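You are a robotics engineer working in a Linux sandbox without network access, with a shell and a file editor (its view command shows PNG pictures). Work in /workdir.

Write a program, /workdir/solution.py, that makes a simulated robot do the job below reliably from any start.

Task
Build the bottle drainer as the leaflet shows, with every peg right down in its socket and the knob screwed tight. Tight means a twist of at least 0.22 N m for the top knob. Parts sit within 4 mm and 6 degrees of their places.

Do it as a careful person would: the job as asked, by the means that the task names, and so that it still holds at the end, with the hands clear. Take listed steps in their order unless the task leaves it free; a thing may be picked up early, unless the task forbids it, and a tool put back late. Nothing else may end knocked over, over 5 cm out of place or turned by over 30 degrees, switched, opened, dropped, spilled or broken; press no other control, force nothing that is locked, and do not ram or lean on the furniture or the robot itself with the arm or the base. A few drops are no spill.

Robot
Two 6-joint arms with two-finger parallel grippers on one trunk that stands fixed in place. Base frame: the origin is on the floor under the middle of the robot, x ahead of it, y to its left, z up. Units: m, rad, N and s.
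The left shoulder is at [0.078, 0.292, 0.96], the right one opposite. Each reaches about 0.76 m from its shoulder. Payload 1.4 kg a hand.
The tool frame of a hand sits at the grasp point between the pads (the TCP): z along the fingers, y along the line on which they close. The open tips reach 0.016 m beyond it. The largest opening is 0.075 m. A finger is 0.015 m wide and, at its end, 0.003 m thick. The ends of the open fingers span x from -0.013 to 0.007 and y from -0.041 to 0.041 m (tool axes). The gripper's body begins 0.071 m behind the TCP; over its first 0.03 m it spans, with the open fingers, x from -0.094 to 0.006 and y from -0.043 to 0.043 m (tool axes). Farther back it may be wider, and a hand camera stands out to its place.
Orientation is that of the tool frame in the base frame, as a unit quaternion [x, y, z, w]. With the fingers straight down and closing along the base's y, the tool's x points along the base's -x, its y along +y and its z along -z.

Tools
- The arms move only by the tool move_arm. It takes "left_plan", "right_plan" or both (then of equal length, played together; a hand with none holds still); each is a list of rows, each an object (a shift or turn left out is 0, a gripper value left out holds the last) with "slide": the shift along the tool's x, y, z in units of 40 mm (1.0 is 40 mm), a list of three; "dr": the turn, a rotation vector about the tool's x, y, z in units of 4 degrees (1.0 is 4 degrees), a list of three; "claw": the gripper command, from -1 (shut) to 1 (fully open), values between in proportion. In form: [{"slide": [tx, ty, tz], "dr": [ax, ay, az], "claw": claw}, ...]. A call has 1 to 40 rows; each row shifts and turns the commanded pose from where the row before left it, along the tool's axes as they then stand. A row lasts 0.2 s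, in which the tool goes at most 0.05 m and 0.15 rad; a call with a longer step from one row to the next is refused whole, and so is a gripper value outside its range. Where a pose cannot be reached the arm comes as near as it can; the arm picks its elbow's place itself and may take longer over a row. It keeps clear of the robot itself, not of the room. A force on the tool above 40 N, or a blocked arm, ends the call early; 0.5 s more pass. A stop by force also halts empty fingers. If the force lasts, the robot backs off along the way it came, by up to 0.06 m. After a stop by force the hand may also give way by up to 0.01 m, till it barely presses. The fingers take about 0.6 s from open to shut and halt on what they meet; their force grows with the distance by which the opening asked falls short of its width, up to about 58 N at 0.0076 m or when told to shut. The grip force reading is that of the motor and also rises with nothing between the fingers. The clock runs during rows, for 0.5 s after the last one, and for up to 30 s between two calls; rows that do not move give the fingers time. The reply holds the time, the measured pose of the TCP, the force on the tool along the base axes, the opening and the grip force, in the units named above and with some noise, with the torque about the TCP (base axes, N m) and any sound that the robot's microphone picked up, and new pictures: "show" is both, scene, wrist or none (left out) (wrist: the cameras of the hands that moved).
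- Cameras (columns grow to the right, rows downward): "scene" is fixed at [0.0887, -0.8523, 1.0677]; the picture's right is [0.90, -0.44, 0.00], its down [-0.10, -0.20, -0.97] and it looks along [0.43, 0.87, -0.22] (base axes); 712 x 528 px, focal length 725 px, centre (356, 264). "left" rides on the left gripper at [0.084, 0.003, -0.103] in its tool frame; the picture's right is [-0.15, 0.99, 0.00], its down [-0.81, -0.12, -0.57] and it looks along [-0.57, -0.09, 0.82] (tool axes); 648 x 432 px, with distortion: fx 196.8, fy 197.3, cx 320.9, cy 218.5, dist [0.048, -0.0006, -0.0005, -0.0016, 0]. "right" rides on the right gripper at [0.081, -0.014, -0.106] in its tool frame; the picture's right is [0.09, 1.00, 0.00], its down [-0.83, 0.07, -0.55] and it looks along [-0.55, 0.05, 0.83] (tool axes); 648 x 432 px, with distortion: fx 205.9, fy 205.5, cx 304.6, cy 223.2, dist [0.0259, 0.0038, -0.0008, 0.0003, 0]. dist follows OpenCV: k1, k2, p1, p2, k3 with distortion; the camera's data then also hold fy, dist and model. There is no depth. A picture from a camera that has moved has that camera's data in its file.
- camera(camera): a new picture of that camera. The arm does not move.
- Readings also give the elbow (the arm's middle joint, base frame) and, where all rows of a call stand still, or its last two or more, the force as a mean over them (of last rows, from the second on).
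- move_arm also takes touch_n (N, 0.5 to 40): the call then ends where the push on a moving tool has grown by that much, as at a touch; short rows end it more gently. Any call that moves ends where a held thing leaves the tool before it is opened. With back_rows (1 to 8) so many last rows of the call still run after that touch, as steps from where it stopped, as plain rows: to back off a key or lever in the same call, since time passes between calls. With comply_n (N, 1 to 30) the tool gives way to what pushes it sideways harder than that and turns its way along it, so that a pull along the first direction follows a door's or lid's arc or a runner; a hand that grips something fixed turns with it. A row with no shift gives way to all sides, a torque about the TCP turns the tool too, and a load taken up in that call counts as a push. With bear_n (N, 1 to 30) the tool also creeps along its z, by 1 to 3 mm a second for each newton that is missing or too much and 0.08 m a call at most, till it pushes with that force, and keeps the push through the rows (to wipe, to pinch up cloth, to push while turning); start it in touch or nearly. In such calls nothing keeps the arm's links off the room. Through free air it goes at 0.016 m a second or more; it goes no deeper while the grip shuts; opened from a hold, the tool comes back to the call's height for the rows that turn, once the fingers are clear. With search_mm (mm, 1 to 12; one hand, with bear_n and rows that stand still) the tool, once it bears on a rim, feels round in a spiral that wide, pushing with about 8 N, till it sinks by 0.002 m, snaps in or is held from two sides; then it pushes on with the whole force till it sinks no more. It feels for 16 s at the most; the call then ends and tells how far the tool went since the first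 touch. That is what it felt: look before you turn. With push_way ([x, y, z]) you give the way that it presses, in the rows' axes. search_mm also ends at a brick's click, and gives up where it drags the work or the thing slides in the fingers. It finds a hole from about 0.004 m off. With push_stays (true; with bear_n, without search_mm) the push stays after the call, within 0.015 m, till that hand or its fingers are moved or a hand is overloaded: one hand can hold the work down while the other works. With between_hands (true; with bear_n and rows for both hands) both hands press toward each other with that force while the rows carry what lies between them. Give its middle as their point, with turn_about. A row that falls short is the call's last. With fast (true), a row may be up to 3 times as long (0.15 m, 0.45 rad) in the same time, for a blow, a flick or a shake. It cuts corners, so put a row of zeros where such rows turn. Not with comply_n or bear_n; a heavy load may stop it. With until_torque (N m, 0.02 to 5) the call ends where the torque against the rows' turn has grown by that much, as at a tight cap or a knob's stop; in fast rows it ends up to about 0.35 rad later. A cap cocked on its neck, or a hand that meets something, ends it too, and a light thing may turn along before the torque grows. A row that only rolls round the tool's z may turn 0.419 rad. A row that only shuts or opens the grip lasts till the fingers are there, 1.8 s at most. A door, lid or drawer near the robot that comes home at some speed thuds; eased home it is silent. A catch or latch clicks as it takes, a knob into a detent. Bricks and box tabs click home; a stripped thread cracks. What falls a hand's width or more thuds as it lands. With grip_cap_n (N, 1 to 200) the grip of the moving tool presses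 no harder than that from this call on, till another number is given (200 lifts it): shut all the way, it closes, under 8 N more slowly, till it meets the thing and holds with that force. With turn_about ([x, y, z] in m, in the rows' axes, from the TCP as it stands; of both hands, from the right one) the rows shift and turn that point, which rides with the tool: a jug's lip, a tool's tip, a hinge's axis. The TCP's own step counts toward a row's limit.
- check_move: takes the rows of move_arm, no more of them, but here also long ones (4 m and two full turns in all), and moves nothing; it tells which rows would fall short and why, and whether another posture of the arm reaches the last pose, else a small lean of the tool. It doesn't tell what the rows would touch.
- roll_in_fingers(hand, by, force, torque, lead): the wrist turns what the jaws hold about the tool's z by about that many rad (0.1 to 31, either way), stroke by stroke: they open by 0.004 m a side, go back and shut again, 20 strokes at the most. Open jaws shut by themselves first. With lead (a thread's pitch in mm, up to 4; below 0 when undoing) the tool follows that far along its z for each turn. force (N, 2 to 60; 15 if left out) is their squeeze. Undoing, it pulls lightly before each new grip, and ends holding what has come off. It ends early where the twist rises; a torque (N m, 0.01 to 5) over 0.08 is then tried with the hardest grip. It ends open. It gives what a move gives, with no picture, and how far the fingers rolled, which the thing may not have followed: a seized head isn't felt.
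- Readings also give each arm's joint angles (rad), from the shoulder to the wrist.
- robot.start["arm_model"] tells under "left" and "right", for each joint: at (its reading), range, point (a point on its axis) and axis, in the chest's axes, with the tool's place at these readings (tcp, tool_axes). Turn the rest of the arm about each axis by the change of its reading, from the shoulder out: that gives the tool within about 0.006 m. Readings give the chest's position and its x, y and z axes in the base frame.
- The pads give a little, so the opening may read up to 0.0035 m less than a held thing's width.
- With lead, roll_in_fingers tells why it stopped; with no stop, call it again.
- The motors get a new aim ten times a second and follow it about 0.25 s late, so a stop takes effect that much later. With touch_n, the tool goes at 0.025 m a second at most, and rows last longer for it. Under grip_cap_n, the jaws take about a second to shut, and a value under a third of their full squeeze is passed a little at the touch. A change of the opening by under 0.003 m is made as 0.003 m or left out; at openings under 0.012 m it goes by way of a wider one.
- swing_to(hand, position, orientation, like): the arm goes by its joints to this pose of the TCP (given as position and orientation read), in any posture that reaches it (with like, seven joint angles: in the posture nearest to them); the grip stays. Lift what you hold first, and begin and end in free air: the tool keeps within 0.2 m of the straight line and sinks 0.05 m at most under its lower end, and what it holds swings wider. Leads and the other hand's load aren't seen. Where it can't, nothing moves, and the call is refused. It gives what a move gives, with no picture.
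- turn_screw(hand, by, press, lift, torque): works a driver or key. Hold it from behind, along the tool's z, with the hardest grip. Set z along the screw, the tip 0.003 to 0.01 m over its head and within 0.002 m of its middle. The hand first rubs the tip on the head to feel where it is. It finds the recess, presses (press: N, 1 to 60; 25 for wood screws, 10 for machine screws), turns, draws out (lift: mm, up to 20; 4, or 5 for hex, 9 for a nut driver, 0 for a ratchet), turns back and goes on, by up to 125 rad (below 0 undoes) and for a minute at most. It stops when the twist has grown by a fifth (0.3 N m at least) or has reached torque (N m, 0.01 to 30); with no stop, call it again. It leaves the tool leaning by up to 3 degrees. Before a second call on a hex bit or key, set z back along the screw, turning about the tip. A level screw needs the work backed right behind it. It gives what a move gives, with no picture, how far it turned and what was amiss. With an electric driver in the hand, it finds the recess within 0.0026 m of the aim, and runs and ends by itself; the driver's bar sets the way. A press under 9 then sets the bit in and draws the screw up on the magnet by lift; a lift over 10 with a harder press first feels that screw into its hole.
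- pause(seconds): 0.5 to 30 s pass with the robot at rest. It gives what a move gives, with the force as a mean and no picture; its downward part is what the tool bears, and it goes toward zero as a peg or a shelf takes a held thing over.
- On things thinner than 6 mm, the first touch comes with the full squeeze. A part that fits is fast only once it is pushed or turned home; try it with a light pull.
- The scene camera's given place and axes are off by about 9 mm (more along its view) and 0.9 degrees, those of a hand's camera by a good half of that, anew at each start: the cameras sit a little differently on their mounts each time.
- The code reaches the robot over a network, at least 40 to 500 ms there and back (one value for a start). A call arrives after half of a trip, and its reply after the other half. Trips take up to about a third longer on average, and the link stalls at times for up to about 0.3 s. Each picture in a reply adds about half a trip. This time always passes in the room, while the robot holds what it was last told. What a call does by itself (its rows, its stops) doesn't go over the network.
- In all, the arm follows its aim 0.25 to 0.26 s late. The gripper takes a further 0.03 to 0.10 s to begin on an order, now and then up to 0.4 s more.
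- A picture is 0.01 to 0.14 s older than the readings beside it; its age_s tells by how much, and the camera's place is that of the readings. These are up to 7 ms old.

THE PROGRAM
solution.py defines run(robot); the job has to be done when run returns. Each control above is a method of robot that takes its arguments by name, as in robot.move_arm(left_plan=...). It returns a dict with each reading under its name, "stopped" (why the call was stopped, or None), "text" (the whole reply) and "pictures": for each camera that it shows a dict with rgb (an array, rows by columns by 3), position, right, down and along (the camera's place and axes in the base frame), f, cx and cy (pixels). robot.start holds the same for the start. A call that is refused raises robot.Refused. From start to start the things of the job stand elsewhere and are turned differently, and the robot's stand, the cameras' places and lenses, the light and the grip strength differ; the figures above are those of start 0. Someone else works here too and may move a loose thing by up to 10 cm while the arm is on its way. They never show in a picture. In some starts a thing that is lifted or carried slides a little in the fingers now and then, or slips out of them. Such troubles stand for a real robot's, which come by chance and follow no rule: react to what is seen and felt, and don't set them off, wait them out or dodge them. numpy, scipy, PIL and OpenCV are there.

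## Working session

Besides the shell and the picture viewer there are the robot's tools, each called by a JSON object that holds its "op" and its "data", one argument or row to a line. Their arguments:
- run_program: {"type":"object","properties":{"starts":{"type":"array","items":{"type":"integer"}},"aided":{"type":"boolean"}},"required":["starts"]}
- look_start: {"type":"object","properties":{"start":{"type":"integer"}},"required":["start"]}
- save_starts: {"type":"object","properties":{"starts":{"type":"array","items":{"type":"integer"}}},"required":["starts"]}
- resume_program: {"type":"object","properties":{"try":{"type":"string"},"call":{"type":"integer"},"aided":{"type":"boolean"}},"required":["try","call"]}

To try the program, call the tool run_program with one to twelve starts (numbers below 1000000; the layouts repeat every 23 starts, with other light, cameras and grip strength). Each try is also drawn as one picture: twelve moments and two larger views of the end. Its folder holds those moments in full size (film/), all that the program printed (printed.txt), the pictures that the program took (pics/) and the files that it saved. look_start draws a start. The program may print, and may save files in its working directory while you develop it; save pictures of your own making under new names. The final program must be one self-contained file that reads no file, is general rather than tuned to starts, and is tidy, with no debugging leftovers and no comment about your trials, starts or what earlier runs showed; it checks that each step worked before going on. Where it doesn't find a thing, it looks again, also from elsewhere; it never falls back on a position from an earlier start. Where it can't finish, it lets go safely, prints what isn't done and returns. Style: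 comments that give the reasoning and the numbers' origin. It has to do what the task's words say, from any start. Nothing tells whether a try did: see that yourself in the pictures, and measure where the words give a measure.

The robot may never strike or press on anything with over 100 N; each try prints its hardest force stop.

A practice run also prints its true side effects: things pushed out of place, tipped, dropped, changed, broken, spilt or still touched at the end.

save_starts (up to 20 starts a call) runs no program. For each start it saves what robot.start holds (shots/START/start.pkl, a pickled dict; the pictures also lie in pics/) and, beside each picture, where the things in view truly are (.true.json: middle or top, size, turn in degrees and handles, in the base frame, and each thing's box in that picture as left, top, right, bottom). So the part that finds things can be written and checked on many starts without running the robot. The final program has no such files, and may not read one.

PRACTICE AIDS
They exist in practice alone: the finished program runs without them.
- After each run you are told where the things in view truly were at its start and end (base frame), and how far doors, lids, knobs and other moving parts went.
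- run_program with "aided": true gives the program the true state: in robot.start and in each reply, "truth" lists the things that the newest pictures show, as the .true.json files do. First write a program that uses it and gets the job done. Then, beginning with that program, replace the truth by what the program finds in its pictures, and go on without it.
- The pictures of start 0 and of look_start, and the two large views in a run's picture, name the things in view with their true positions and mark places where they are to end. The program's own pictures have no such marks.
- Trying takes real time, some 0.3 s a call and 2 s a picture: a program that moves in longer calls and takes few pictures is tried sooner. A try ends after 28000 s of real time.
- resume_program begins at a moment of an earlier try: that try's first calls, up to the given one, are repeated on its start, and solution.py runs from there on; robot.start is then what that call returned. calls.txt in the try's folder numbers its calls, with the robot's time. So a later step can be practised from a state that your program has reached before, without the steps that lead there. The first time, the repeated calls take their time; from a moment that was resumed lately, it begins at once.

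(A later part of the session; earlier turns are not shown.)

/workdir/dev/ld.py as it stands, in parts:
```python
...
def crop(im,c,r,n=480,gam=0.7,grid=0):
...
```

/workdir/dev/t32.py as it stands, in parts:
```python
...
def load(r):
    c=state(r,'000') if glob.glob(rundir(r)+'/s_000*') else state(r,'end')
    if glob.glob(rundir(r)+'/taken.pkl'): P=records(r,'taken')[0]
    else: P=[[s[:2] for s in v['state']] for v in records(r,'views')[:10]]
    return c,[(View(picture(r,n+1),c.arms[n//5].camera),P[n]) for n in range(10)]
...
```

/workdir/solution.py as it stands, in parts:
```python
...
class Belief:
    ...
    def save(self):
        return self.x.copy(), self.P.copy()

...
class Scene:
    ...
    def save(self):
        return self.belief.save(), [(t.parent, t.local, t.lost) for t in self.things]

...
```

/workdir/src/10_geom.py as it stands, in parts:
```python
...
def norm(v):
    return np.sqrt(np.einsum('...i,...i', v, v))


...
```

View /workdir/runs/047_start254/film.png

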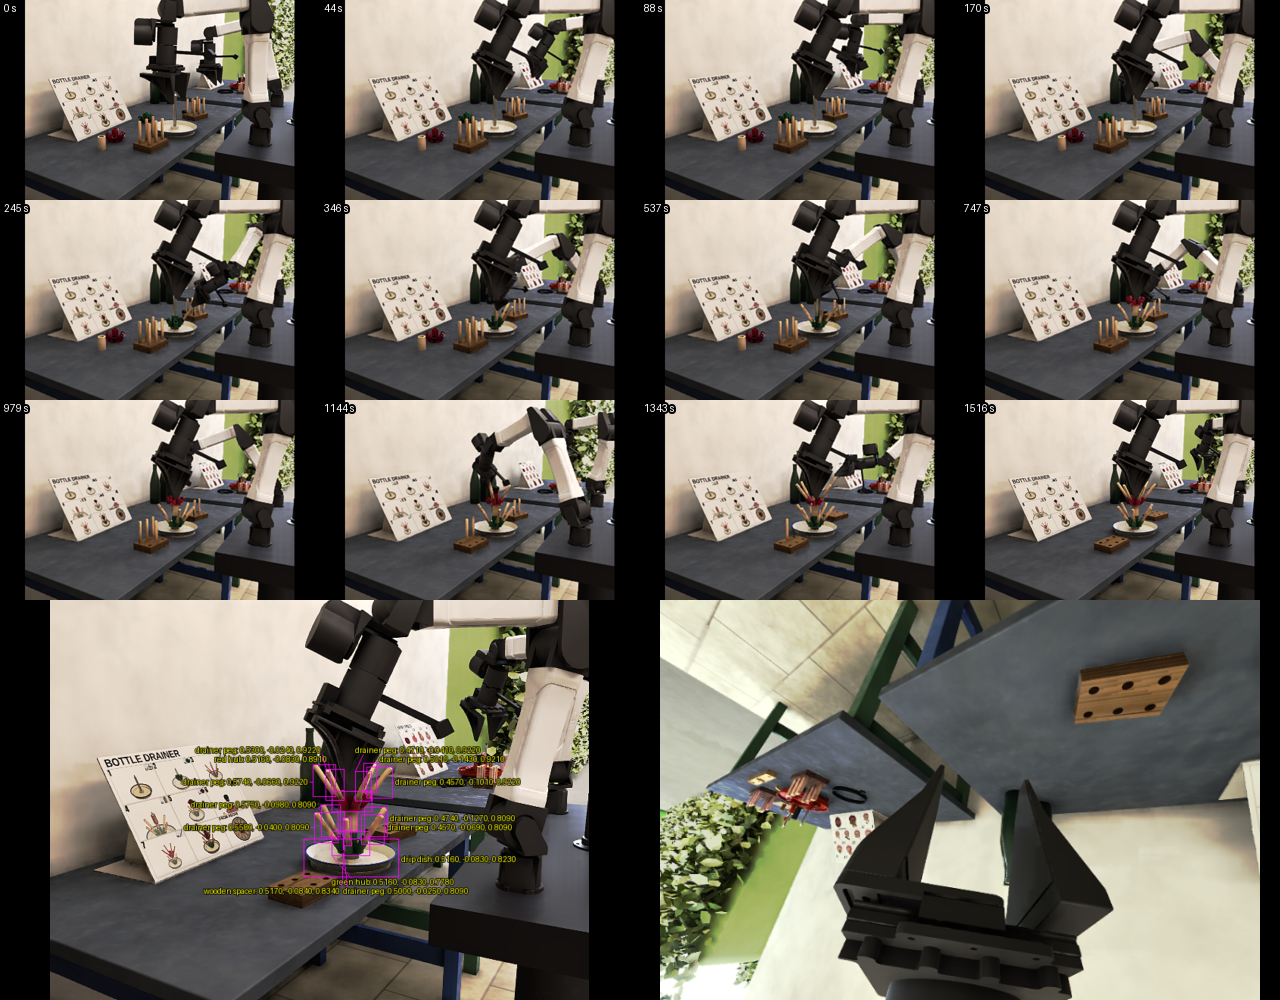

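View /workdir/runs/047_start262/film.png

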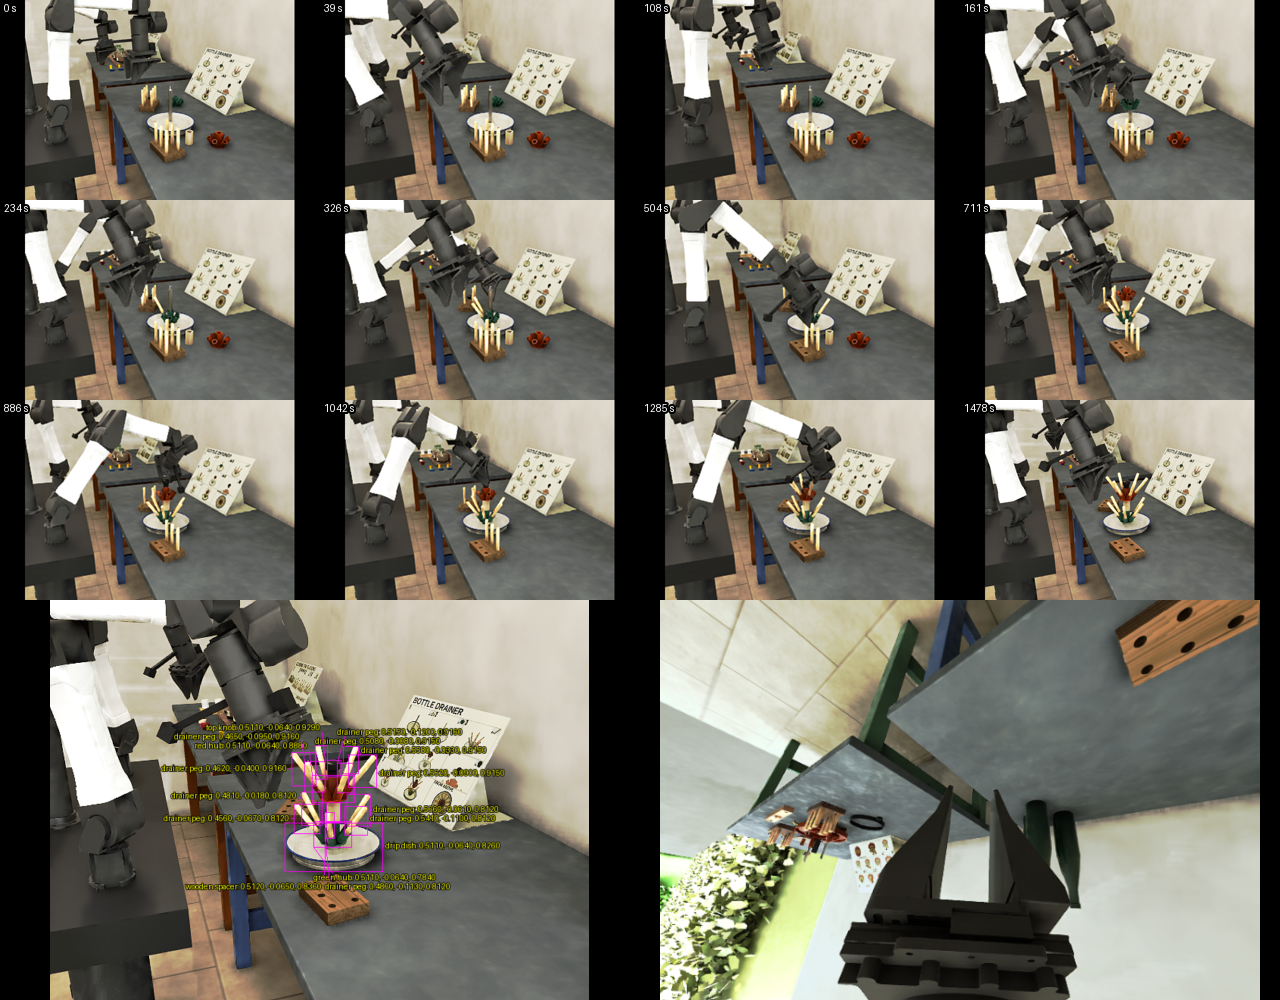

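{"op": "run_program", "data": {
  "starts": [265,266,267,268,269,270,271,272,273,274,275]
}}

```text
start 265: the program ran to its end; ended at 1688 s after 799 calls; force stops 0; side effects: none; picture: runs/048_start265/film.png
truly, at the start (base frame, m): drip dish middle [0.584, -0.067, 0.836], turned -83.0 degrees; green hub middle [0.64, 0.221, 0.758], turned 178.0 degrees; red hub middle [0.71, -0.33, 0.758], turned 96.0 degrees; drainer peg middle [0.437, 0.236, 0.795], turned -169.0 degrees; drainer peg middle [0.489, 0.241, 0.795], turned 149.0 degrees; drainer peg middle [0.441, 0.19, 0.795], turned 142.0 degrees; drainer peg middle [0.493, 0.194, 0.795], turned -53.0 degrees; drainer peg middle [0.445, 0.143, 0.795], turned 79.0 degrees; drainer peg middle [0.498, 0.147, 0.795], turned 10.0 degrees; drainer peg middle [0.476, -0.282, 0.795], turned 145.0 degrees; drainer peg middle [0.527, -0.294, 0.795], turned 31.0 degrees; drainer peg middle [0.465, -0.328, 0.795], turned -72.0 degrees; drainer peg middle [0.516, -0.34, 0.795], turned 35.0 degrees; drainer peg middle [0.454, -0.373, 0.795], turned 96.0 degrees; drainer peg middle [0.505, -0.386, 0.795], turned -46.0 degrees; wooden spacer middle [0.616, -0.392, 0.758], turned 164.0 degrees
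truly, at the end (base frame, m): drip dish middle [0.509, -0.023, 0.836], turned 57.0 degrees; green hub middle [0.51, -0.023, 0.79], turned -63.0 degrees; red hub middle [0.51, -0.023, 0.905], turned 59.0 degrees; drainer peg middle [0.564, -0.055, 0.936], turned 68.0 degrees; drainer peg middle [0.538, -0.077, 0.821], turned -104.0 degrees; drainer peg middle [0.565, 0.007, 0.936], turned 97.0 degrees; drainer peg middle [0.476, -0.074, 0.821], turned 96.0 degrees; drainer peg middle [0.51, 0.04, 0.936], turned 3.0 degrees; drainer peg middle [0.571, -0.026, 0.821], turned 93.0 degrees; drainer peg middle [0.457, 0.008, 0.937], turned 42.0 degrees; drainer peg middle [0.449, -0.02, 0.821], turned -38.0 degrees; drainer peg middle [0.509, -0.085, 0.936], turned -54.0 degrees; drainer peg middle [0.456, -0.052, 0.937], turned 38.0 degrees; drainer peg middle [0.543, 0.029, 0.821], turned 104.0 degrees; wooden spacer middle [0.509, -0.023, 0.847], turned 110.0 degrees; top knob middle [0.509, -0.023, 0.952], turned -167.0 degrees
The drainer is built.

start 266: the program ran to its end; ended at 1841 s after 823 calls; force stops 0; side effects: none; picture: runs/048_start266/film.png
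truly, at the start (base frame, m): drip dish middle [0.602, -0.205, 0.818], turned -175.0 degrees; green hub middle [0.675, -0.404, 0.742], turned -21.0 degrees; red hub middle [0.295, -0.08, 0.742], turned -44.0 degrees; drainer peg middle [0.401, 0.221, 0.778], turned -180.0 degrees; drainer peg middle [0.451, 0.21, 0.778], turned 150.0 degrees; drainer peg middle [0.391, 0.175, 0.778], turned 107.0 degrees; drainer peg middle [0.442, 0.164, 0.778], turned 4.0 degrees; drainer peg middle [0.381, 0.13, 0.778], turned 69.0 degrees; drainer peg middle [0.432, 0.119, 0.778], turned -66.0 degrees; drainer peg middle [0.284, -0.23, 0.778], turned 94.0 degrees; drainer peg middle [0.334, -0.219, 0.778], turned -90.0 degrees; drainer peg middle [0.294, -0.276, 0.778], turned 28.0 degrees; drainer peg middle [0.344, -0.265, 0.778], turned 112.0 degrees; drainer peg middle [0.304, -0.321, 0.778], turned 38.0 degrees; drainer peg middle [0.354, -0.31, 0.778], turned -63.0 degrees; wooden spacer middle [0.442, 0.024, 0.742], turned -27.0 degrees
truly, at the end (base frame, m): drip dish middle [0.595, -0.212, 0.818], turned -155.0 degrees; green hub middle [0.595, -0.212, 0.773], turned 24.0 degrees; red hub middle [0.595, -0.212, 0.887], turned 85.0 degrees; drainer peg middle [0.621, -0.268, 0.917], turned -10.0 degrees; drainer peg middle [0.559, -0.263, 0.917], turned 102.0 degrees; drainer peg middle [0.651, -0.188, 0.804], turned 154.0 degrees; drainer peg middle [0.533, -0.206, 0.917], turned -145.0 degrees; drainer peg middle [0.589, -0.273, 0.804], turned 15.0 degrees; drainer peg middle [0.546, -0.176, 0.804], turned -79.0 degrees; drainer peg middle [0.57, -0.157, 0.918], turned -36.0 degrees; drainer peg middle [0.54, -0.237, 0.804], turned -75.0 degrees; drainer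 peg middle [0.63, -0.162, 0.918], turned -89.0 degrees; drainer peg middle [0.644, -0.248, 0.804], turned -154.0 degrees; drainer peg middle [0.655, -0.218, 0.918], turned -74.0 degrees; drainer peg middle [0.602, -0.152, 0.804], turned 102.0 degrees; wooden spacer middle [0.595, -0.212, 0.83], turned 90.0 degrees
Trying to fit the knob: the knob has not caught the thread.
The drainer is built.

start 267: the program ran to its end; ended at 1490 s after 706 calls; force stops 0; side effects: none; picture: runs/048_start267/film.png
truly, at the start (base frame, m): drip dish middle [0.481, 0.071, 0.819], turned -48.0 degrees; green hub middle [0.629, -0.188, 0.75], turned 65.0 degrees; red hub middle [0.613, 0.404, 0.75], turned 172.0 degrees; drainer peg middle [0.424, 0.374, 0.782], turned 65.0 degrees; drainer peg middle [0.47, 0.379, 0.782], turned -105.0 degrees; drainer peg middle [0.428, 0.332, 0.782], turned 49.0 degrees; drainer peg middle [0.475, 0.337, 0.782], turned 161.0 degrees; drainer peg middle [0.433, 0.29, 0.782], turned 74.0 degrees; drainer peg middle [0.479, 0.295, 0.782], turned -178.0 degrees; drainer peg middle [0.456, -0.149, 0.782], turned 61.0 degrees; drainer peg middle [0.503, -0.151, 0.782], turned 72.0 degrees; drainer peg middle [0.454, -0.191, 0.782], turned -138.0 degrees; drainer peg middle [0.501, -0.193, 0.782], turned 165.0 degrees; drainer peg middle [0.453, -0.234, 0.782], turned -141.0 degrees; drainer peg middle [0.499, -0.235, 0.782], turned 7.0 degrees; wooden spacer middle [0.673, -0.3, 0.75], turned -44.0 degrees
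truly, at the end (base frame, m): drip dish middle [0.477, 0.068, 0.819], turned 99.0 degrees; green hub middle [0.478, 0.068, 0.778], turned -141.0 degrees; red hub middle [0.477, 0.069, 0.88], turned 39.0 degrees; drainer peg middle [0.497, 0.121, 0.908], turned -106.0 degrees; drainer peg middle [0.457, 0.017, 0.908], turned -152.0 degrees; drainer peg middle [0.435, 0.034, 0.806], turned 177.0 degrees; drainer peg middle [0.513, 0.025, 0.908], turned 30.0 degrees; drainer peg middle [0.533, 0.077, 0.908], turned -66.0 degrees; drainer peg middle [0.486, 0.014, 0.806], turned -51.0 degrees; drainer peg middle [0.427, 0.088, 0.806], turned -38.0 degrees; drainer peg middle [0.443, 0.111, 0.909], turned -88.0 degrees; drainer peg middle [0.469, 0.122, 0.806], turned -5.0 degrees; drainer peg middle [0.423, 0.06, 0.908], turned 76.0 degrees; drainer peg middle [0.529, 0.049, 0.806], turned 52.0 degrees; drainer peg middle [0.52, 0.103, 0.806], turned 174.0 degrees; wooden spacer middle [0.477, 0.069, 0.829], turned -93.0 degrees
Trying to fit peg 6 in the red hub: the peg did not go in.
The drainer is built.

start 268: the program ran to its end; ended at 1623 s after 784 calls; force stops 0; side effects: none; picture: runs/048_start268/film.png
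truly, at the start (base frame, m): drip dish middle [0.595, -0.077, 0.828], turned -104.0 degrees; green hub middle [0.639, 0.211, 0.756], turned 86.0 degrees; red hub middle [0.5, -0.515, 0.756], turned -70.0 degrees; drainer peg middle [0.393, 0.215, 0.79], turned 91.0 degrees; drainer peg middle [0.442, 0.212, 0.79], turned 69.0 degrees; drainer peg middle [0.391, 0.171, 0.79], turned -126.0 degrees; drainer peg middle [0.439, 0.169, 0.79], turned 30.0 degrees; drainer peg middle [0.389, 0.128, 0.79], turned 131.0 degrees; drainer peg middle [0.437, 0.125, 0.79], turned 149.0 degrees; drainer peg middle [0.462, -0.275, 0.79], turned 166.0 degrees; drainer peg middle [0.509, -0.265, 0.79], turned -20.0 degrees; drainer peg middle [0.47, -0.317, 0.79], turned 104.0 degrees; drainer peg middle [0.517, -0.308, 0.79], turned -76.0 degrees; drainer peg middle [0.478, -0.36, 0.79], turned 46.0 degrees; drainer peg middle [0.526, -0.351, 0.79], turned -33.0 degrees; wooden spacer middle [0.626, -0.322, 0.756], turned 75.0 degrees
truly, at the end (base frame, m): drip dish middle [0.525, -0.011, 0.828], turned 11.0 degrees; green hub middle [0.525, -0.011, 0.785], turned -171.0 degrees; red hub middle [0.525, -0.011, 0.892], turned -171.0 degrees; drainer peg middle [0.469, -0.02, 0.814], turned -168.0 degrees; drainer peg middle [0.505, -0.064, 0.814], turned 170.0 degrees; drainer peg middle [0.489, 0.033, 0.814], turned 26.0 degrees; drainer peg middle [0.579, -0.032, 0.92], turned -153.0 degrees; drainer peg middle [0.561, -0.055, 0.814], turned -87.0 degrees; drainer peg middle [0.581, -0.002, 0.814], turned -153.0 degrees; drainer peg middle [0.534, -0.067, 0.921], turned -176.0 degrees; drainer peg middle [0.545, 0.042, 0.814], turned 172.0 degrees; drainer peg middle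 [0.481, -0.047, 0.921], turned -172.0 degrees; drainer peg middle [0.569, 0.025, 0.921], turned 122.0 degrees; drainer peg middle [0.472, 0.009, 0.921], turned 46.0 degrees; drainer peg middle [0.516, 0.045, 0.921], turned 166.0 degrees; wooden spacer middle [0.524, -0.011, 0.839], turned -114.0 degrees
The drainer is built.

start 269: the program ran to its end; ended at 1764 s after 782 calls; force stops 0; side effects: none; picture: runs/048_start269/film.png
truly, at the start (base frame, m): drip dish middle [0.626, -0.054, 0.823], turned -66.0 degrees; green hub middle [0.65, -0.518, 0.75], turned -173.0 degrees; red hub middle [0.703, 0.227, 0.75], turned -142.0 degrees; drainer peg middle [0.378, 0.188, 0.785], turned -63.0 degrees; drainer peg middle [0.411, 0.224, 0.785], turned -28.0 degrees; drainer peg middle [0.411, 0.158, 0.785], turned 71.0 degrees; drainer peg middle [0.444, 0.194, 0.785], turned -10.0 degrees; drainer peg middle [0.443, 0.128, 0.785], turned -94.0 degrees; drainer peg middle [0.477, 0.164, 0.785], turned -27.0 degrees; drainer peg middle [0.404, -0.28, 0.785], turned 129.0 degrees; drainer peg middle [0.442, -0.249, 0.785], turned 98.0 degrees; drainer peg middle [0.431, -0.314, 0.785], turned 151.0 degrees; drainer peg middle [0.47, -0.284, 0.785], turned 79.0 degrees; drainer peg middle [0.459, -0.349, 0.785], turned -100.0 degrees; drainer peg middle [0.497, -0.318, 0.785], turned 153.0 degrees; wooden spacer middle [0.615, 0.375, 0.75], turned -18.0 degrees
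truly, at the end (base frame, m): drip dish middle [0.539, -0.014, 0.823], turned -46.0 degrees; green hub middle [0.539, -0.015, 0.78], turned -106.0 degrees; red hub middle [0.54, -0.014, 0.888], turned 14.0 degrees; drainer peg middle [0.525, 0.043, 0.916], turned 90.0 degrees; drainer peg middle [0.498, -0.056, 0.916], turned -61.0 degrees; drainer peg middle [0.554, -0.072, 0.916], turned -90.0 degrees; drainer peg middle [0.483, 0.002, 0.916], turned -148.0 degrees; drainer peg middle [0.499, 0.027, 0.809], turned -70.0 degrees; drainer peg middle [0.596, -0.031, 0.916], turned 160.0 degrees; drainer peg middle [0.595, -0.001, 0.809], turned -148.0 degrees; drainer peg middle [0.581, 0.026, 0.917], turned -59.0 degrees; drainer peg middle [0.555, 0.041, 0.809], turned -46.0 degrees; drainer peg middle [0.483, -0.028, 0.809], turned -23.0 degrees; drainer peg middle [0.523, -0.07, 0.809], turned -149.0 degrees; wooden spacer middle [0.539, -0.013, 0.834], turned 144.0 degrees; top knob middle [0.539, -0.014, 0.931], turned 16.0 degrees
The drainer is built.

start 270: the program ran to its end; ended at 1491 s after 690 calls; force stops 0; side effects: none; picture: runs/048_start270/film.png
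truly, at the start (base frame, m): drip dish middle [0.527, -0.103, 0.83], turned -41.0 degrees; green hub middle [0.418, -0.515, 0.755], turned -23.0 degrees; red hub middle [0.611, 0.199, 0.755], turned -103.0 degrees; drainer peg middle [0.438, 0.235, 0.791], turned 122.0 degrees; drainer peg middle [0.488, 0.231, 0.791], turned 49.0 degrees; drainer peg middle [0.434, 0.189, 0.791], turned 81.0 degrees; drainer peg middle [0.485, 0.185, 0.791], turned 35.0 degrees; drainer peg middle [0.431, 0.144, 0.791], turned -137.0 degrees; drainer peg middle [0.481, 0.14, 0.791], turned -141.0 degrees; drainer peg middle [0.41, -0.297, 0.791], turned 42.0 degrees; drainer peg middle [0.461, -0.301, 0.791], turned -22.0 degrees; drainer peg middle [0.407, -0.343, 0.791], turned 22.0 degrees; drainer peg middle [0.458, -0.346, 0.791], turned -115.0 degrees; drainer peg middle [0.404, -0.389, 0.791], turned 86.0 degrees; drainer peg middle [0.455, -0.392, 0.791], turned 141.0 degrees; wooden spacer middle [0.556, -0.283, 0.755], turned 78.0 degrees
truly, at the end (base frame, m): drip dish middle [0.525, -0.103, 0.83], turned 113.0 degrees; green hub middle [0.525, -0.103, 0.785], turned -128.0 degrees; red hub middle [0.525, -0.103, 0.897], turned 173.0 degrees; drainer peg middle [0.532, -0.043, 0.927], turned -16.0 degrees; drainer peg middle [0.547, -0.158, 0.816], turned -176.0 degrees; drainer peg middle [0.573, -0.14, 0.927], turned -14.0 degrees; drainer peg middle [0.488, -0.15, 0.816], turned 173.0 degrees; drainer peg middle [0.476, -0.066, 0.927], turned 50.0 degrees; drainer peg middle [0.58, -0.079, 0.927], turned 79.0 degrees; drainer peg middle [0.504, -0.048, 0.816], turned -34.0 degrees; drainer peg middle [0.517, -0.162, 0.928], turned -9.0 degrees; drainer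 peg middle [0.466, -0.094, 0.816], turned -88.0 degrees; drainer peg middle [0.47, -0.126, 0.928], turned -101.0 degrees; drainer peg middle [0.562, -0.056, 0.816], turned -52.0 degrees; drainer peg middle [0.584, -0.112, 0.816], turned -53.0 degrees; wooden spacer middle [0.524, -0.103, 0.841], turned -6.0 degrees
The drainer is built.

start 271: the program ran to its end; ended at 1424 s after 728 calls; force stops 0; side effects: none; picture: runs/048_start271/film.png
truly, at the start (base frame, m): drip dish middle [0.543, -0.049, 0.817], turned -97.0 degrees; green hub middle [0.611, 0.169, 0.745], turned -11.0 degrees; red hub middle [0.753, -0.235, 0.745], turned 117.0 degrees; drainer peg middle [0.412, 0.195, 0.779], turned -10.0 degrees; drainer peg middle [0.46, 0.197, 0.779], turned -147.0 degrees; drainer peg middle [0.414, 0.151, 0.779], turned 75.0 degrees; drainer peg middle [0.462, 0.154, 0.779], turned -129.0 degrees; drainer peg middle [0.417, 0.108, 0.779], turned 157.0 degrees; drainer peg middle [0.465, 0.111, 0.779], turned -62.0 degrees; drainer peg middle [0.451, -0.197, 0.779], turned -170.0 degrees; drainer peg middle [0.494, -0.219, 0.779], turned -121.0 degrees; drainer peg middle [0.432, -0.236, 0.779], turned 80.0 degrees; drainer peg middle [0.474, -0.258, 0.779], turned 172.0 degrees; drainer peg middle [0.412, -0.274, 0.779], turned -149.0 degrees; drainer peg middle [0.455, -0.296, 0.779], turned 88.0 degrees; wooden spacer middle [0.627, -0.407, 0.745], turned 102.0 degrees
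truly, at the end (base frame, m): drip dish middle [0.529, -0.041, 0.817], turned 88.0 degrees; green hub middle [0.529, -0.041, 0.774], turned 148.0 degrees; red hub middle [0.529, -0.041, 0.88], turned 28.0 degrees; drainer peg middle [0.586, -0.043, 0.908], turned -114.0 degrees; drainer peg middle [0.555, -0.092, 0.908], turned -177.0 degrees; drainer peg middle [0.527, -0.097, 0.803], turned -32.0 degrees; drainer peg middle [0.498, -0.089, 0.908], turned 177.0 degrees; drainer peg middle [0.579, -0.015, 0.803], turned 139.0 degrees; drainer peg middle [0.531, 0.015, 0.803], turned -21.0 degrees; drainer peg middle [0.482, -0.011, 0.803], turned 124.0 degrees; drainer peg middle [0.503, 0.009, 0.909], turned 55.0 degrees; drainer peg middle [0.472, -0.038, 0.909], turned 53.0 degrees; drainer peg middle [0.48, -0.067, 0.803], turned 103.0 degrees; drainer peg middle [0.558, 0.007, 0.909], turned 33.0 degrees; wooden spacer middle [0.529, -0.04, 0.827], turned 48.0 degrees; top knob middle [0.529, -0.041, 0.923], turned -98.0 degrees
Trying to fit peg 3 in the green hub: the peg did not go in.
The drainer is built.

start 272: the program ran to its end; ended at 1567 s after 742 calls; force stops 0; side effects: none; picture: runs/048_start272/film.png
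truly, at the start (base frame, m): drip dish middle [0.547, -0.051, 0.825], turned -116.0 degrees; green hub middle [0.704, 0.268, 0.749], turned 134.0 degrees; red hub middle [0.303, -0.108, 0.749], turned -139.0 degrees; drainer peg middle [0.54, 0.29, 0.785], turned -171.0 degrees; drainer peg middle [0.591, 0.281, 0.785], turned -65.0 degrees; drainer peg middle [0.532, 0.244, 0.785], turned 177.0 degrees; drainer peg middle [0.583, 0.236, 0.785], turned -57.0 degrees; drainer peg middle [0.524, 0.198, 0.785], turned 2.0 degrees; drainer peg middle [0.575, 0.19, 0.785], turned -20.0 degrees; drainer peg middle [0.409, -0.243, 0.785], turned 42.0 degrees; drainer peg middle [0.46, -0.235, 0.785], turned -66.0 degrees; drainer peg middle [0.415, -0.289, 0.785], turned 11.0 degrees; drainer peg middle [0.466, -0.281, 0.785], turned -66.0 degrees; drainer peg middle [0.422, -0.335, 0.785], turned -139.0 degrees; drainer peg middle [0.473, -0.327, 0.785], turned 179.0 degrees; wooden spacer middle [0.628, -0.369, 0.749], turned -68.0 degrees
truly, at the end (base frame, m): drip dish middle [0.543, -0.054, 0.825], turned 10.0 degrees; green hub middle [0.543, -0.055, 0.78], turned -112.0 degrees; red hub middle [0.543, -0.054, 0.893], turned 9.0 degrees; drainer peg middle [0.483, -0.063, 0.811], turned -68.0 degrees; drainer peg middle [0.495, -0.093, 0.924], turned -119.0 degrees; drainer peg middle [0.58, -0.102, 0.811], turned -111.0 degrees; drainer peg middle [0.485, -0.033, 0.924], turned -100.0 degrees; drainer peg middle [0.521, -0.11, 0.811], turned 98.0 degrees; drainer peg middle [0.553, -0.116, 0.924], turned 139.0 degrees; drainer peg middle [0.567, 0.001, 0.811], turned -173.0 degrees; drainer peg middle [0.603, -0.046, 0.811], turned 71.0 degrees; drainer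 peg middle [0.506, -0.007, 0.811], turned -140.0 degrees; drainer peg middle [0.599, -0.076, 0.924], turned 176.0 degrees; drainer peg middle [0.59, -0.016, 0.924], turned 75.0 degrees; drainer peg middle [0.533, 0.005, 0.924], turned 25.0 degrees; wooden spacer middle [0.543, -0.055, 0.837], turned 139.0 degrees
Trying to fit peg 2 in the green hub: the peg did not go in.
The drainer is built.

start 273: the program ran to its end; ended at 1816 s after 814 calls; force stops 0; side effects: none; picture: runs/048_start273/film.png
truly, at the start (base frame, m): drip dish middle [0.526, -0.074, 0.82], turned -20.0 degrees; green hub middle [0.28, 0.03, 0.742], turned 139.0 degrees; red hub middle [0.552, -0.337, 0.742], turned -143.0 degrees; drainer peg middle [0.403, 0.256, 0.779], turned 64.0 degrees; drainer peg middle [0.454, 0.242, 0.779], turned 116.0 degrees; drainer peg middle [0.391, 0.21, 0.779], turned 120.0 degrees; drainer peg middle [0.442, 0.196, 0.779], turned -132.0 degrees; drainer peg middle [0.379, 0.164, 0.779], turned -165.0 degrees; drainer peg middle [0.43, 0.15, 0.779], turned 78.0 degrees; drainer peg middle [0.266, -0.293, 0.779], turned -106.0 degrees; drainer peg middle [0.317, -0.282, 0.779], turned 125.0 degrees; drainer peg middle [0.276, -0.34, 0.779], turned 170.0 degrees; drainer peg middle [0.328, -0.328, 0.779], turned -84.0 degrees; drainer peg middle [0.287, -0.386, 0.779], turned -3.0 degrees; drainer peg middle [0.338, -0.374, 0.779], turned -125.0 degrees; wooden spacer middle [0.662, 0.119, 0.742], turned -108.0 degrees
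truly, at the end (base frame, m): drip dish middle [0.521, -0.072, 0.82], turned 25.0 degrees; green hub middle [0.521, -0.072, 0.773], turned 143.0 degrees; red hub middle [0.521, -0.072, 0.889], turned 25.0 degrees; drainer peg middle [0.548, -0.129, 0.92], turned 177.0 degrees; drainer peg middle [0.458, -0.066, 0.92], turned 82.0 degrees; drainer peg middle [0.472, -0.035, 0.805], turned 143.0 degrees; drainer peg middle [0.485, -0.124, 0.92], turned -32.0 degrees; drainer peg middle [0.57, -0.109, 0.805], turned -166.0 degrees; drainer peg middle [0.529, -0.011, 0.805], turned 162.0 degrees; drainer peg middle [0.495, -0.016, 0.921], turned 51.0 degrees; drainer peg middle [0.578, -0.048, 0.805], turned -87.0 degrees; drainer peg middle [0.557, -0.022, 0.921], turned 28.0 degrees; drainer peg middle [0.583, -0.077, 0.921], turned 53.0 degrees; drainer peg middle [0.464, -0.096, 0.805], turned 124.0 degrees; drainer peg middle [0.513, -0.133, 0.805], turned -10.0 degrees; wooden spacer middle [0.521, -0.071, 0.831], turned 14.0 degrees
Trying to fit the knob: the knob may have slid in the fingers.
The drainer is built.

start 274: the program ran to its end; ended at 1694 s after 851 calls; force stops 0; side effects: none; picture: runs/048_start274/film.png
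truly, at the start (base frame, m): drip dish middle [0.632, -0.088, 0.813], turned -174.0 degrees; green hub middle [0.58, 0.162, 0.743], turned -147.0 degrees; red hub middle [0.691, -0.268, 0.743], turned 170.0 degrees; drainer peg middle [0.436, 0.263, 0.776], turned 135.0 degrees; drainer peg middle [0.482, 0.252, 0.776], turned -35.0 degrees; drainer peg middle [0.427, 0.221, 0.776], turned -84.0 degrees; drainer peg middle [0.473, 0.211, 0.776], turned -97.0 degrees; drainer peg middle [0.417, 0.18, 0.776], turned 89.0 degrees; drainer peg middle [0.463, 0.169, 0.776], turned -171.0 degrees; drainer peg middle [0.458, -0.204, 0.776], turned -88.0 degrees; drainer peg middle [0.504, -0.213, 0.776], turned 31.0 degrees; drainer peg middle [0.449, -0.246, 0.776], turned -57.0 degrees; drainer peg middle [0.496, -0.255, 0.776], turned 45.0 degrees; drainer peg middle [0.441, -0.287, 0.776], turned 132.0 degrees; drainer peg middle [0.487, -0.297, 0.776], turned -57.0 degrees; wooden spacer middle [0.484, -0.11, 0.743], turned -102.0 degrees
truly, at the end (base frame, m): drip dish middle [0.588, -0.093, 0.813], turned 127.0 degrees; green hub middle [0.588, -0.093, 0.772], turned 126.0 degrees; red hub middle [0.588, -0.092, 0.875], turned -52.0 degrees; drainer peg middle [0.536, -0.071, 0.903], turned 108.0 degrees; drainer peg middle [0.596, -0.148, 0.903], turned 59.0 degrees; drainer peg middle [0.581, -0.036, 0.903], turned 66.0 degrees; drainer peg middle [0.544, -0.127, 0.903], turned -2.0 degrees; drainer peg middle [0.611, -0.042, 0.8], turned 14.0 degrees; drainer peg middle [0.633, -0.058, 0.903], turned -80.0 degrees; drainer peg middle [0.556, -0.048, 0.8], turned 177.0 degrees; drainer peg middle [0.533, -0.098, 0.8], turned -99.0 degrees; drainer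 peg middle [0.643, -0.087, 0.8], turned 5.0 degrees; drainer peg middle [0.621, -0.137, 0.8], turned 102.0 degrees; drainer peg middle [0.639, -0.113, 0.904], turned -92.0 degrees; drainer peg middle [0.566, -0.143, 0.8], turned -55.0 degrees; wooden spacer middle [0.588, -0.092, 0.823], turned 47.0 degrees
Trying to fit peg 6 in the red hub: the peg did not go in.
The drainer is built.

start 275: the program ran to its end; ended at 1759 s after 757 calls; force stops 0; side effects: none; picture: runs/048_start275/film.png
truly, at the start (base frame, m): drip dish middle [0.551, -0.066, 0.815], turned -169.0 degrees; green hub middle [0.379, -0.281, 0.744], turned -169.0 degrees; red hub middle [0.567, 0.334, 0.744], turned 112.0 degrees; drainer peg middle [0.48, 0.194, 0.778], turned -156.0 degrees; drainer peg middle [0.528, 0.197, 0.778], turned -98.0 degrees; drainer peg middle [0.483, 0.151, 0.778], turned 91.0 degrees; drainer peg middle [0.531, 0.154, 0.778], turned -84.0 degrees; drainer peg middle [0.485, 0.108, 0.778], turned -156.0 degrees; drainer peg middle [0.534, 0.111, 0.778], turned 66.0 degrees; drainer peg middle [0.482, -0.266, 0.778], turned 7.0 degrees; drainer peg middle [0.529, -0.278, 0.778], turned 37.0 degrees; drainer peg middle [0.471, -0.308, 0.778], turned 54.0 degrees; drainer peg middle [0.518, -0.32, 0.778], turned 158.0 degrees; drainer peg middle [0.461, -0.35, 0.778], turned 171.0 degrees; drainer peg middle [0.507, -0.362, 0.778], turned 78.0 degrees; wooden spacer middle [0.626, -0.286, 0.744], turned 69.0 degrees
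truly, at the end (base frame, m): drip dish middle [0.514, -0.046, 0.815], turned -102.0 degrees; green hub middle [0.513, -0.046, 0.773], turned -42.0 degrees; red hub middle [0.514, -0.046, 0.879], turned -162.0 degrees; drainer peg middle [0.471, -0.008, 0.802], turned -35.0 degrees; drainer peg middle [0.476, -0.089, 0.907], turned 1.0 degrees; drainer peg middle [0.532, -0.101, 0.907], turned 170.0 degrees; drainer peg middle [0.496, 0.009, 0.907], turned 148.0 degrees; drainer peg middle [0.525, 0.009, 0.802], turned -58.0 degrees; drainer peg middle [0.458, -0.034, 0.907], turned 68.0 degrees; drainer peg middle [0.567, -0.029, 0.802], turned 87.0 degrees; drainer peg middle [0.46, -0.063, 0.802], turned 154.0 degrees; drainer peg middle [0.569, -0.057, 0.908], turned 141.0 degrees; drainer peg middle [0.502, -0.101, 0.802], turned -93.0 degrees; drainer peg middle [0.552, -0.004, 0.908], turned -37.0 degrees; drainer peg middle [0.555, -0.084, 0.802], turned 175.0 degrees; wooden spacer middle [0.514, -0.046, 0.826], turned -101.0 degrees
The drainer is built.
```

```bash
cd /workdir; for s in 047_start254 047_start262 048_start265 048_start269 048_start271; do echo $s; ls runs/$s/film | tail -4; ls runs/$s/pics | grep png | tail -6; tail -5 runs/$s/calls.txt | cut -c1-160; done
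```

```text
047_start254
08_979s.png
09_1144s.png
10_1343s.png
11_1516s.png
755_left.png
757_left.png
759_left.png
776_left.png
781_right.png
784_left.png
724 1494.3 s camera
725 1501.7 s move_arm
726 1508.4 s move_arm
727 1508.5 s camera
728 1516.0 s move_arm
047_start262
08_886s.png
09_1042s.png
10_1285s.png
11_1478s.png
753_right.png
756_right.png
758_right.png
774_right.png
777_right.png
780_left.png
718 1457.0 s camera
719 1464.8 s move_arm
720 1471.3 s move_arm
721 1471.4 s camera
722 1478.3 s move_arm
048_start265
08_1005s.png
09_1238s.png
10_1445s.png
11_1688s.png
832_right.png
834_right.png
836_right.png
853_right.png
856_right.png
859_left.png
795 1664.1 s camera
796 1674.9 s move_arm
797 1681.2 s move_arm
798 1681.5 s camera
799 1688.3 s move_arm
048_start269
08_1054s.png
09_1236s.png
10_1528s.png
11_1764s.png
814_right.png
817_right.png
819_right.png
836_right.png
839_right.png
842_left.png
778 1741.9 s camera
779 1749.7 s move_arm
780 1756.3 s move_arm
781 1756.6 s camera
782 1763.8 s move_arm
048_start271
08_861s.png
09_1007s.png
10_1253s.png
11_1424s.png
760_right.png
762_right.png
764_right.png
780_right.png
783_right.png
786_left.png
724 1402.1 s camera
725 1410.3 s move_arm
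726 1416.6 s move_arm
727 1416.7 s camera
728 1423.7 s move_arm
```

```bash
cd /workdir; cmp solution.py runs/048_start265/solution.py && cmp solution.py runs/047_start253/solution.py && echo "same file in both batches"; python dev/lint.py; awk 'length>120' solution.py | wc -l; grep -nE "open\(|imwrite|pickle|np\.save|np\.load|truth|\.save\(" solution.py; cat runs/047_start*/printed.txt runs/048_start*/printed.txt | sort | uniq -c | sort -rn | cut -c1-200 | head -30
```

```text
same file in both batches
unused def run
undefined []
0
1019:        prior, results = belief.save(), []
1025:            results.append((np.mean([Fit(belief, view, fingers, [], 0).score for view in views]), belief.save()))
1104:        return self.belief.save(), [(t.parent, t.local, t.lost) for t in self.things]
1133:        things, before = self.in_view(view, self.known()), self.belief.save()
1144:        view.fitted, after, left_out = things, self.belief.save(), [t for t in view.report if t not in things]
1156:        first, notes, to_beat = self.belief.save(), (view.report, view.fitted), 1.08 * merit() + [3, 0]
1167:        before, merits, results = self.save(), [], []
1172:            results.append((self.save(), fit))
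1184:        dish, before, against = self.dish, self.save(), 12 * (np.abs(spins) > 35 * DEG)
1196:            before, was = self.save(), self.dish.pose()
1256:        before = self.belief.save()
1307:        group, before, best = self.group(thing), self.save(), None
1319:                best = merit, self.save(), fit
1381:        before, (middle, axis) = self.save(), best[0]
1398:        self.second_try(view, self.belief.save(), [rod], alone)
1786:        blank, prior = scene.save(), scene.belief.P.copy()
1794:            results.append((go_through(taken), scene.save()))
2064:        before = self.scene.belief.save()
2189:        thing, way, before = seat.part, seat.way(seat.part), self.scene.save()
     23 The drainer is built.
      6 Trying to fit the knob: the knob has not caught the thread.
      3 Trying to fit peg 6 in the red hub: the peg did not go in.
      2 Trying to fit the knob: the knob may have slid in the fingers.
      1 Trying to fit peg 6 in the red hub: there is no clear way for the arm.
      1 Trying to fit peg 5 in the green hub: the peg did not go in.
      1 Trying to fit peg 4 in the red hub: the peg did not go in.
      1 Trying to fit peg 3 in the red hub: there is no clear way for the arm.
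      1 Trying to fit peg 3 in the green hub: the peg did not go in.
      1 Trying to fit peg 2 in the green hub: the peg did not go in.
```

```bash
cd /workdir; cmp solution.py dev/final_v6.py && echo same; cat > /tmp/sheet.py <<'E'
import glob, os
from PIL import Image, ImageDraw
runs = ['047_start254','047_start262','048_start265','048_start269','048_start271']
W,H=648,432
sheet=Image.new('RGB',(2*W,len(runs)*H))
for i,r in enumerate(runs):
    p=sorted(glob.glob(f'runs/{r}/pics/*.png'), key=lambda s:int(os.path.basename(s).split('_')[0]))[-2:]
    for j,f in enumerate(p):
        im=Image.open(f).convert('RGB').resize((W,H)); ImageDraw.Draw(im).text((5,5),r+' '+os.path.basename(f),fill=(255,255,0))
        sheet.paste(im,(j*W,i*H))
sheet.save('/tmp/end_sheet.png')
E
python /tmp/sheet.py; grep -c Trying runs/047_start*/printed.txt runs/048_start*/printed.txt; ls runs/048_start271/pics | tail -4; cat runs/048_start271/pics/786_left.json 2>/dev/null | head -c 900
```

```text
same
runs/047_start253/printed.txt:2
runs/047_start254/printed.txt:1
runs/047_start255/printed.txt:1
runs/047_start256/printed.txt:0
runs/047_start257/printed.txt:1
runs/047_start258/printed.txt:2
runs/047_start259/printed.txt:0
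runs/047_start260/printed.txt:1
runs/047_start261/printed.txt:2
runs/047_start262/printed.txt:0
runs/047_start263/printed.txt:0
runs/047_start264/printed.txt:1
runs/048_start265/printed.txt:0
runs/048_start266/printed.txt:1
runs/048_start267/printed.txt:1
runs/048_start268/printed.txt:0
runs/048_start269/printed.txt:0
runs/048_start270/printed.txt:0
runs/048_start271/printed.txt:1
runs/048_start272/printed.txt:1
runs/048_start273/printed.txt:1
runs/048_start274/printed.txt:1
runs/048_start275/printed.txt:0
783_right.json
783_right.png
786_left.json
786_left.png
{"position": [0.3696, 0.0704, 1.0211], "right": [0.5729, 0.8036, 0.1608], "down": [0.023, -0.212, 0.977], "along": [0.8193, -0.5561, -0.1399], "f": 211.3, "cx": 323.4, "cy": 223.0, "fy": 211.2, "dist": [0.0377, -0.0114, -0.0019, -0.0007, 0], "model": "radial", "age_s": 0.048}
```

View /tmp/end_sheet.png

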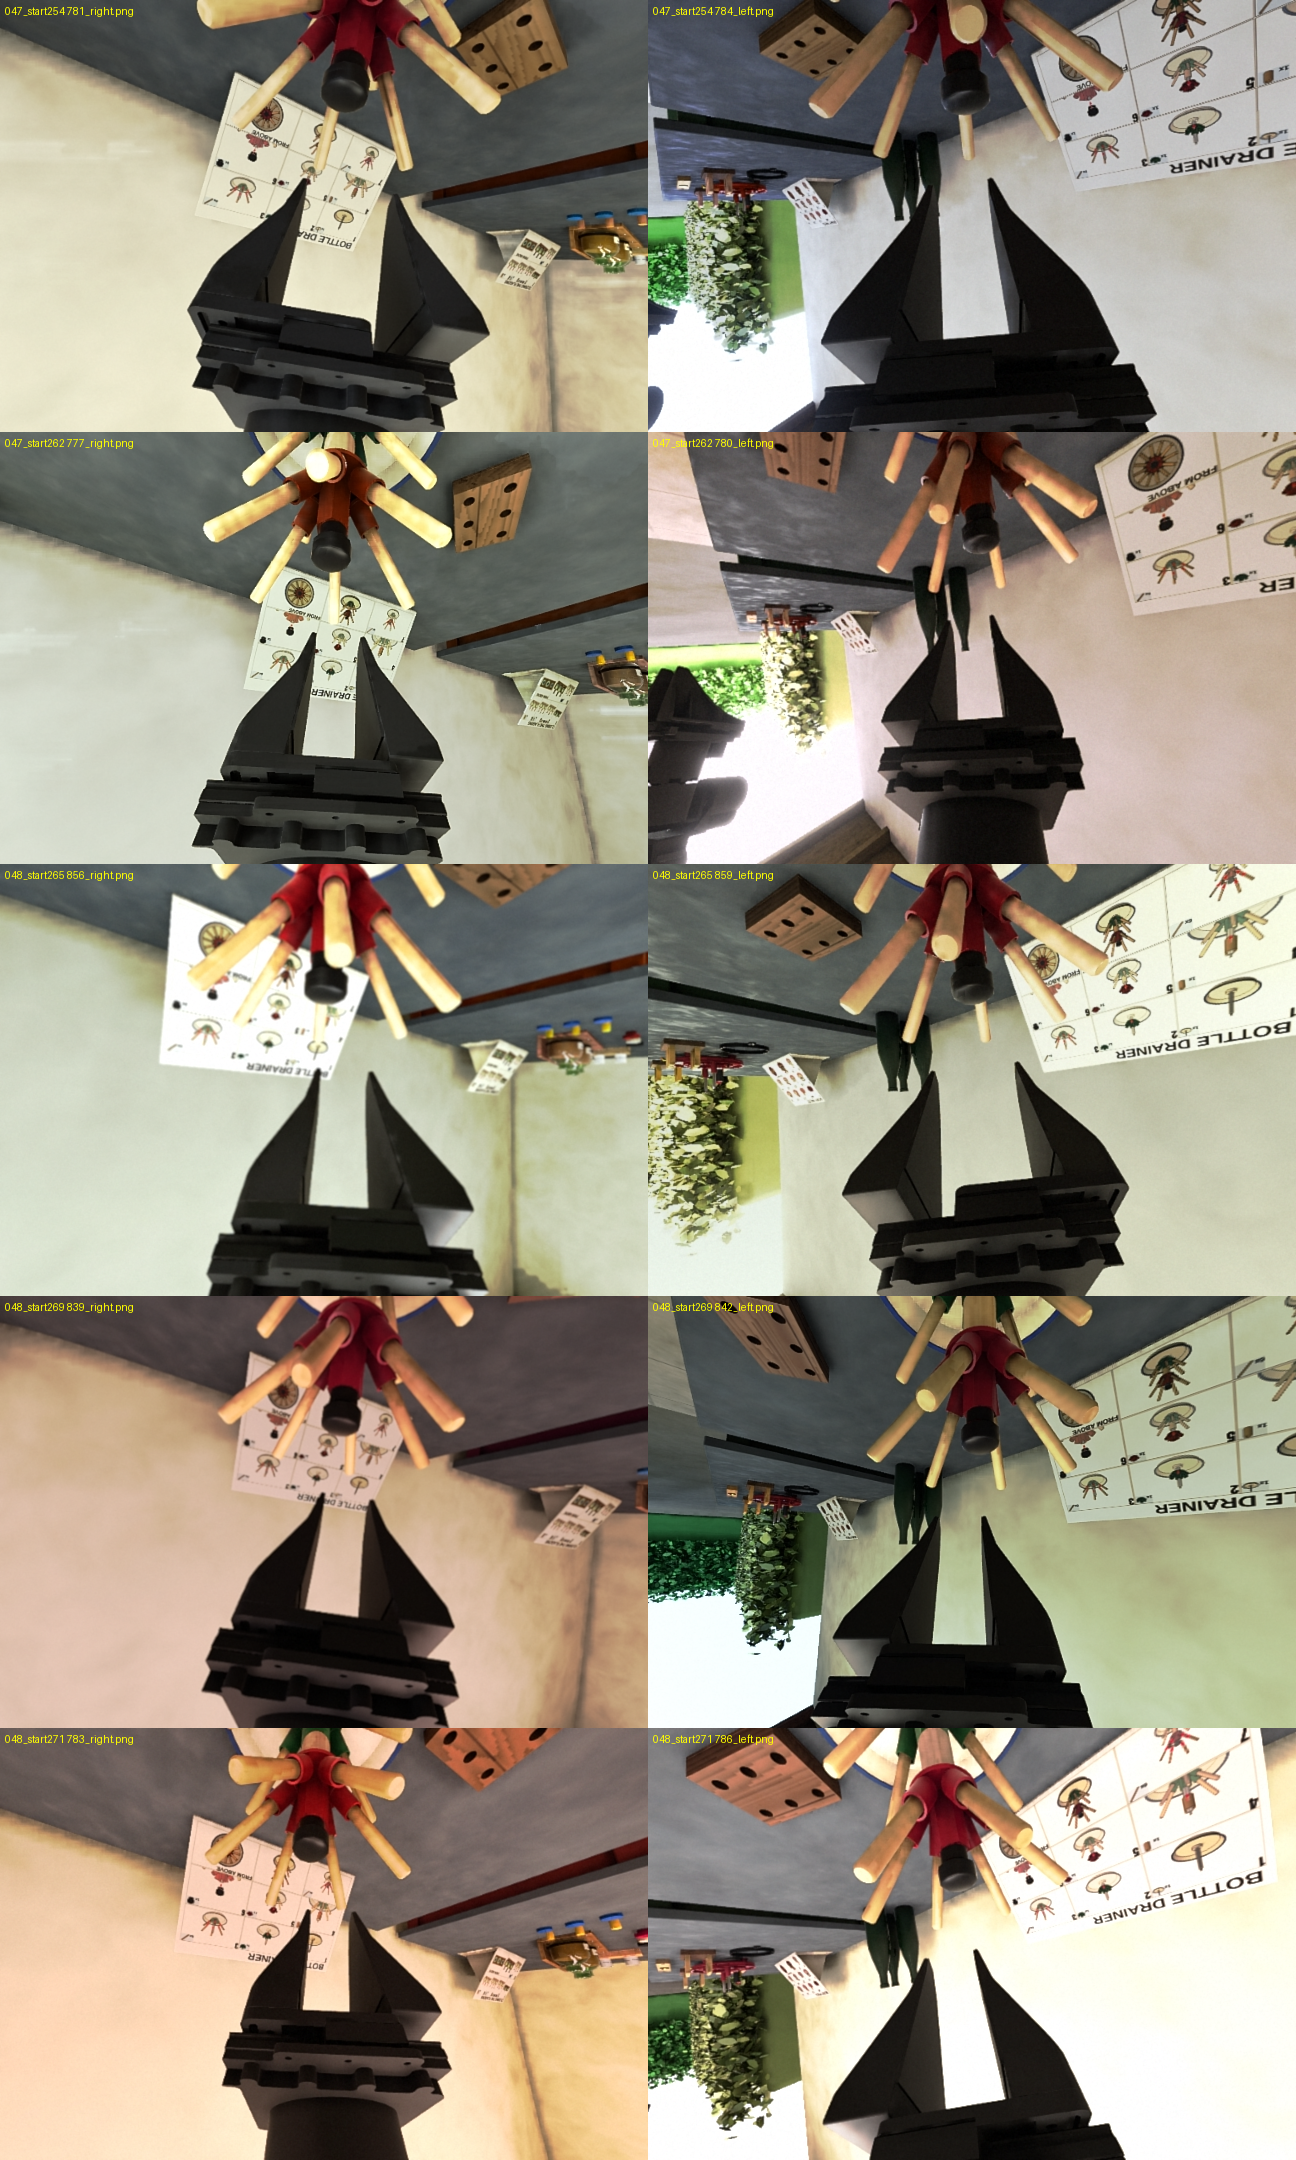

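```bash
cd /workdir; cat > /tmp/sheet2.py <<'E'
import glob, os, json, numpy as np
from PIL import Image, ImageDraw
miss={'047_start254':((.516,-.083),(.532,-.141,.809)),'047_start262':((.511,-.064),(.536,-.015,.812)),
'048_start265':((.51,-.023),(.482,.031,.821)),'048_start269':((.539,-.015),(.579,-.057,.809)),'048_start271':((.529,-.041),(.576,-.071,.803))}
def pics(r): return sorted(glob.glob(f'runs/{r}/pics/*.png'), key=lambda s:int(os.path.basename(s).split('_')[0]))
def proj(c,p):
    d=np.array(p)-c['position']; z=d@c['along']
    if z<.03: return None
    x,y=d@c['right']/z,d@c['down']/z; r2=x*x+y*y; k=c.get('dist',[0,0]); s=1+k[0]*r2+k[1]*r2*r2
    return (c['cx']+c['f']*x*s,c['cy']+c['f']*y*s) if r2<3 else None
S=320; N=4
sheet=Image.new('RGB',(N*S,len(miss)*S))
for i,(r,(mid,p)) in enumerate(miss.items()):
    al=[f for f in pics(r) if 'scene' not in f and os.path.exists(f[:-3]+'json')]
    out=[];last=1e9
    for f in al[::-1]:
        n=int(os.path.basename(f).split('_')[0]); c=json.load(open(f[:-3]+'json')); m=(*mid,p[2])
        u=proj(c,m); dist=np.linalg.norm(np.array(m)-c['position'])
        if u and 70<u[0]<580 and 55<u[1]<230 and dist<.36 and last-n>25:
            out.append((f,u,dist)); last=n
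        if len(out)==N: break
    for j,(f,u,dist) in enumerate(out):
        h=int(210*.14/dist)
        im=Image.open(f).convert('RGB').crop((int(u[0])-h,int(u[1])-h,int(u[0])+h,int(u[1])+h)).resize((S,S),Image.LANCZOS)
        ImageDraw.Draw(im).text((3,3),r[-3:]+' '+os.path.basename(f),fill=(255,255,0)); sheet.paste(im,(j*S,i*S))
sheet.save('/tmp/low_sheet.png')
rs=[os.path.basename(d) for d in sorted(glob.glob('runs/047_start*')+glob.glob('runs/048_start*')) if os.path.basename(d) not in miss]
W,H=400,220
sheet=Image.new('RGB',(4*W,5*H))
for i,r in enumerate(rs):
    im=Image.open(pics(r)[-1]).convert('RGB').crop((124,0,524,220)); ImageDraw.Draw(im).text((3,205),r[-3:],fill=(255,0,255)); sheet.paste(im,(i%4*W,i//4*H))
sheet.save('/tmp/knob_sheet.png')
E
python /tmp/sheet2.py
```

```text
(no output)
```

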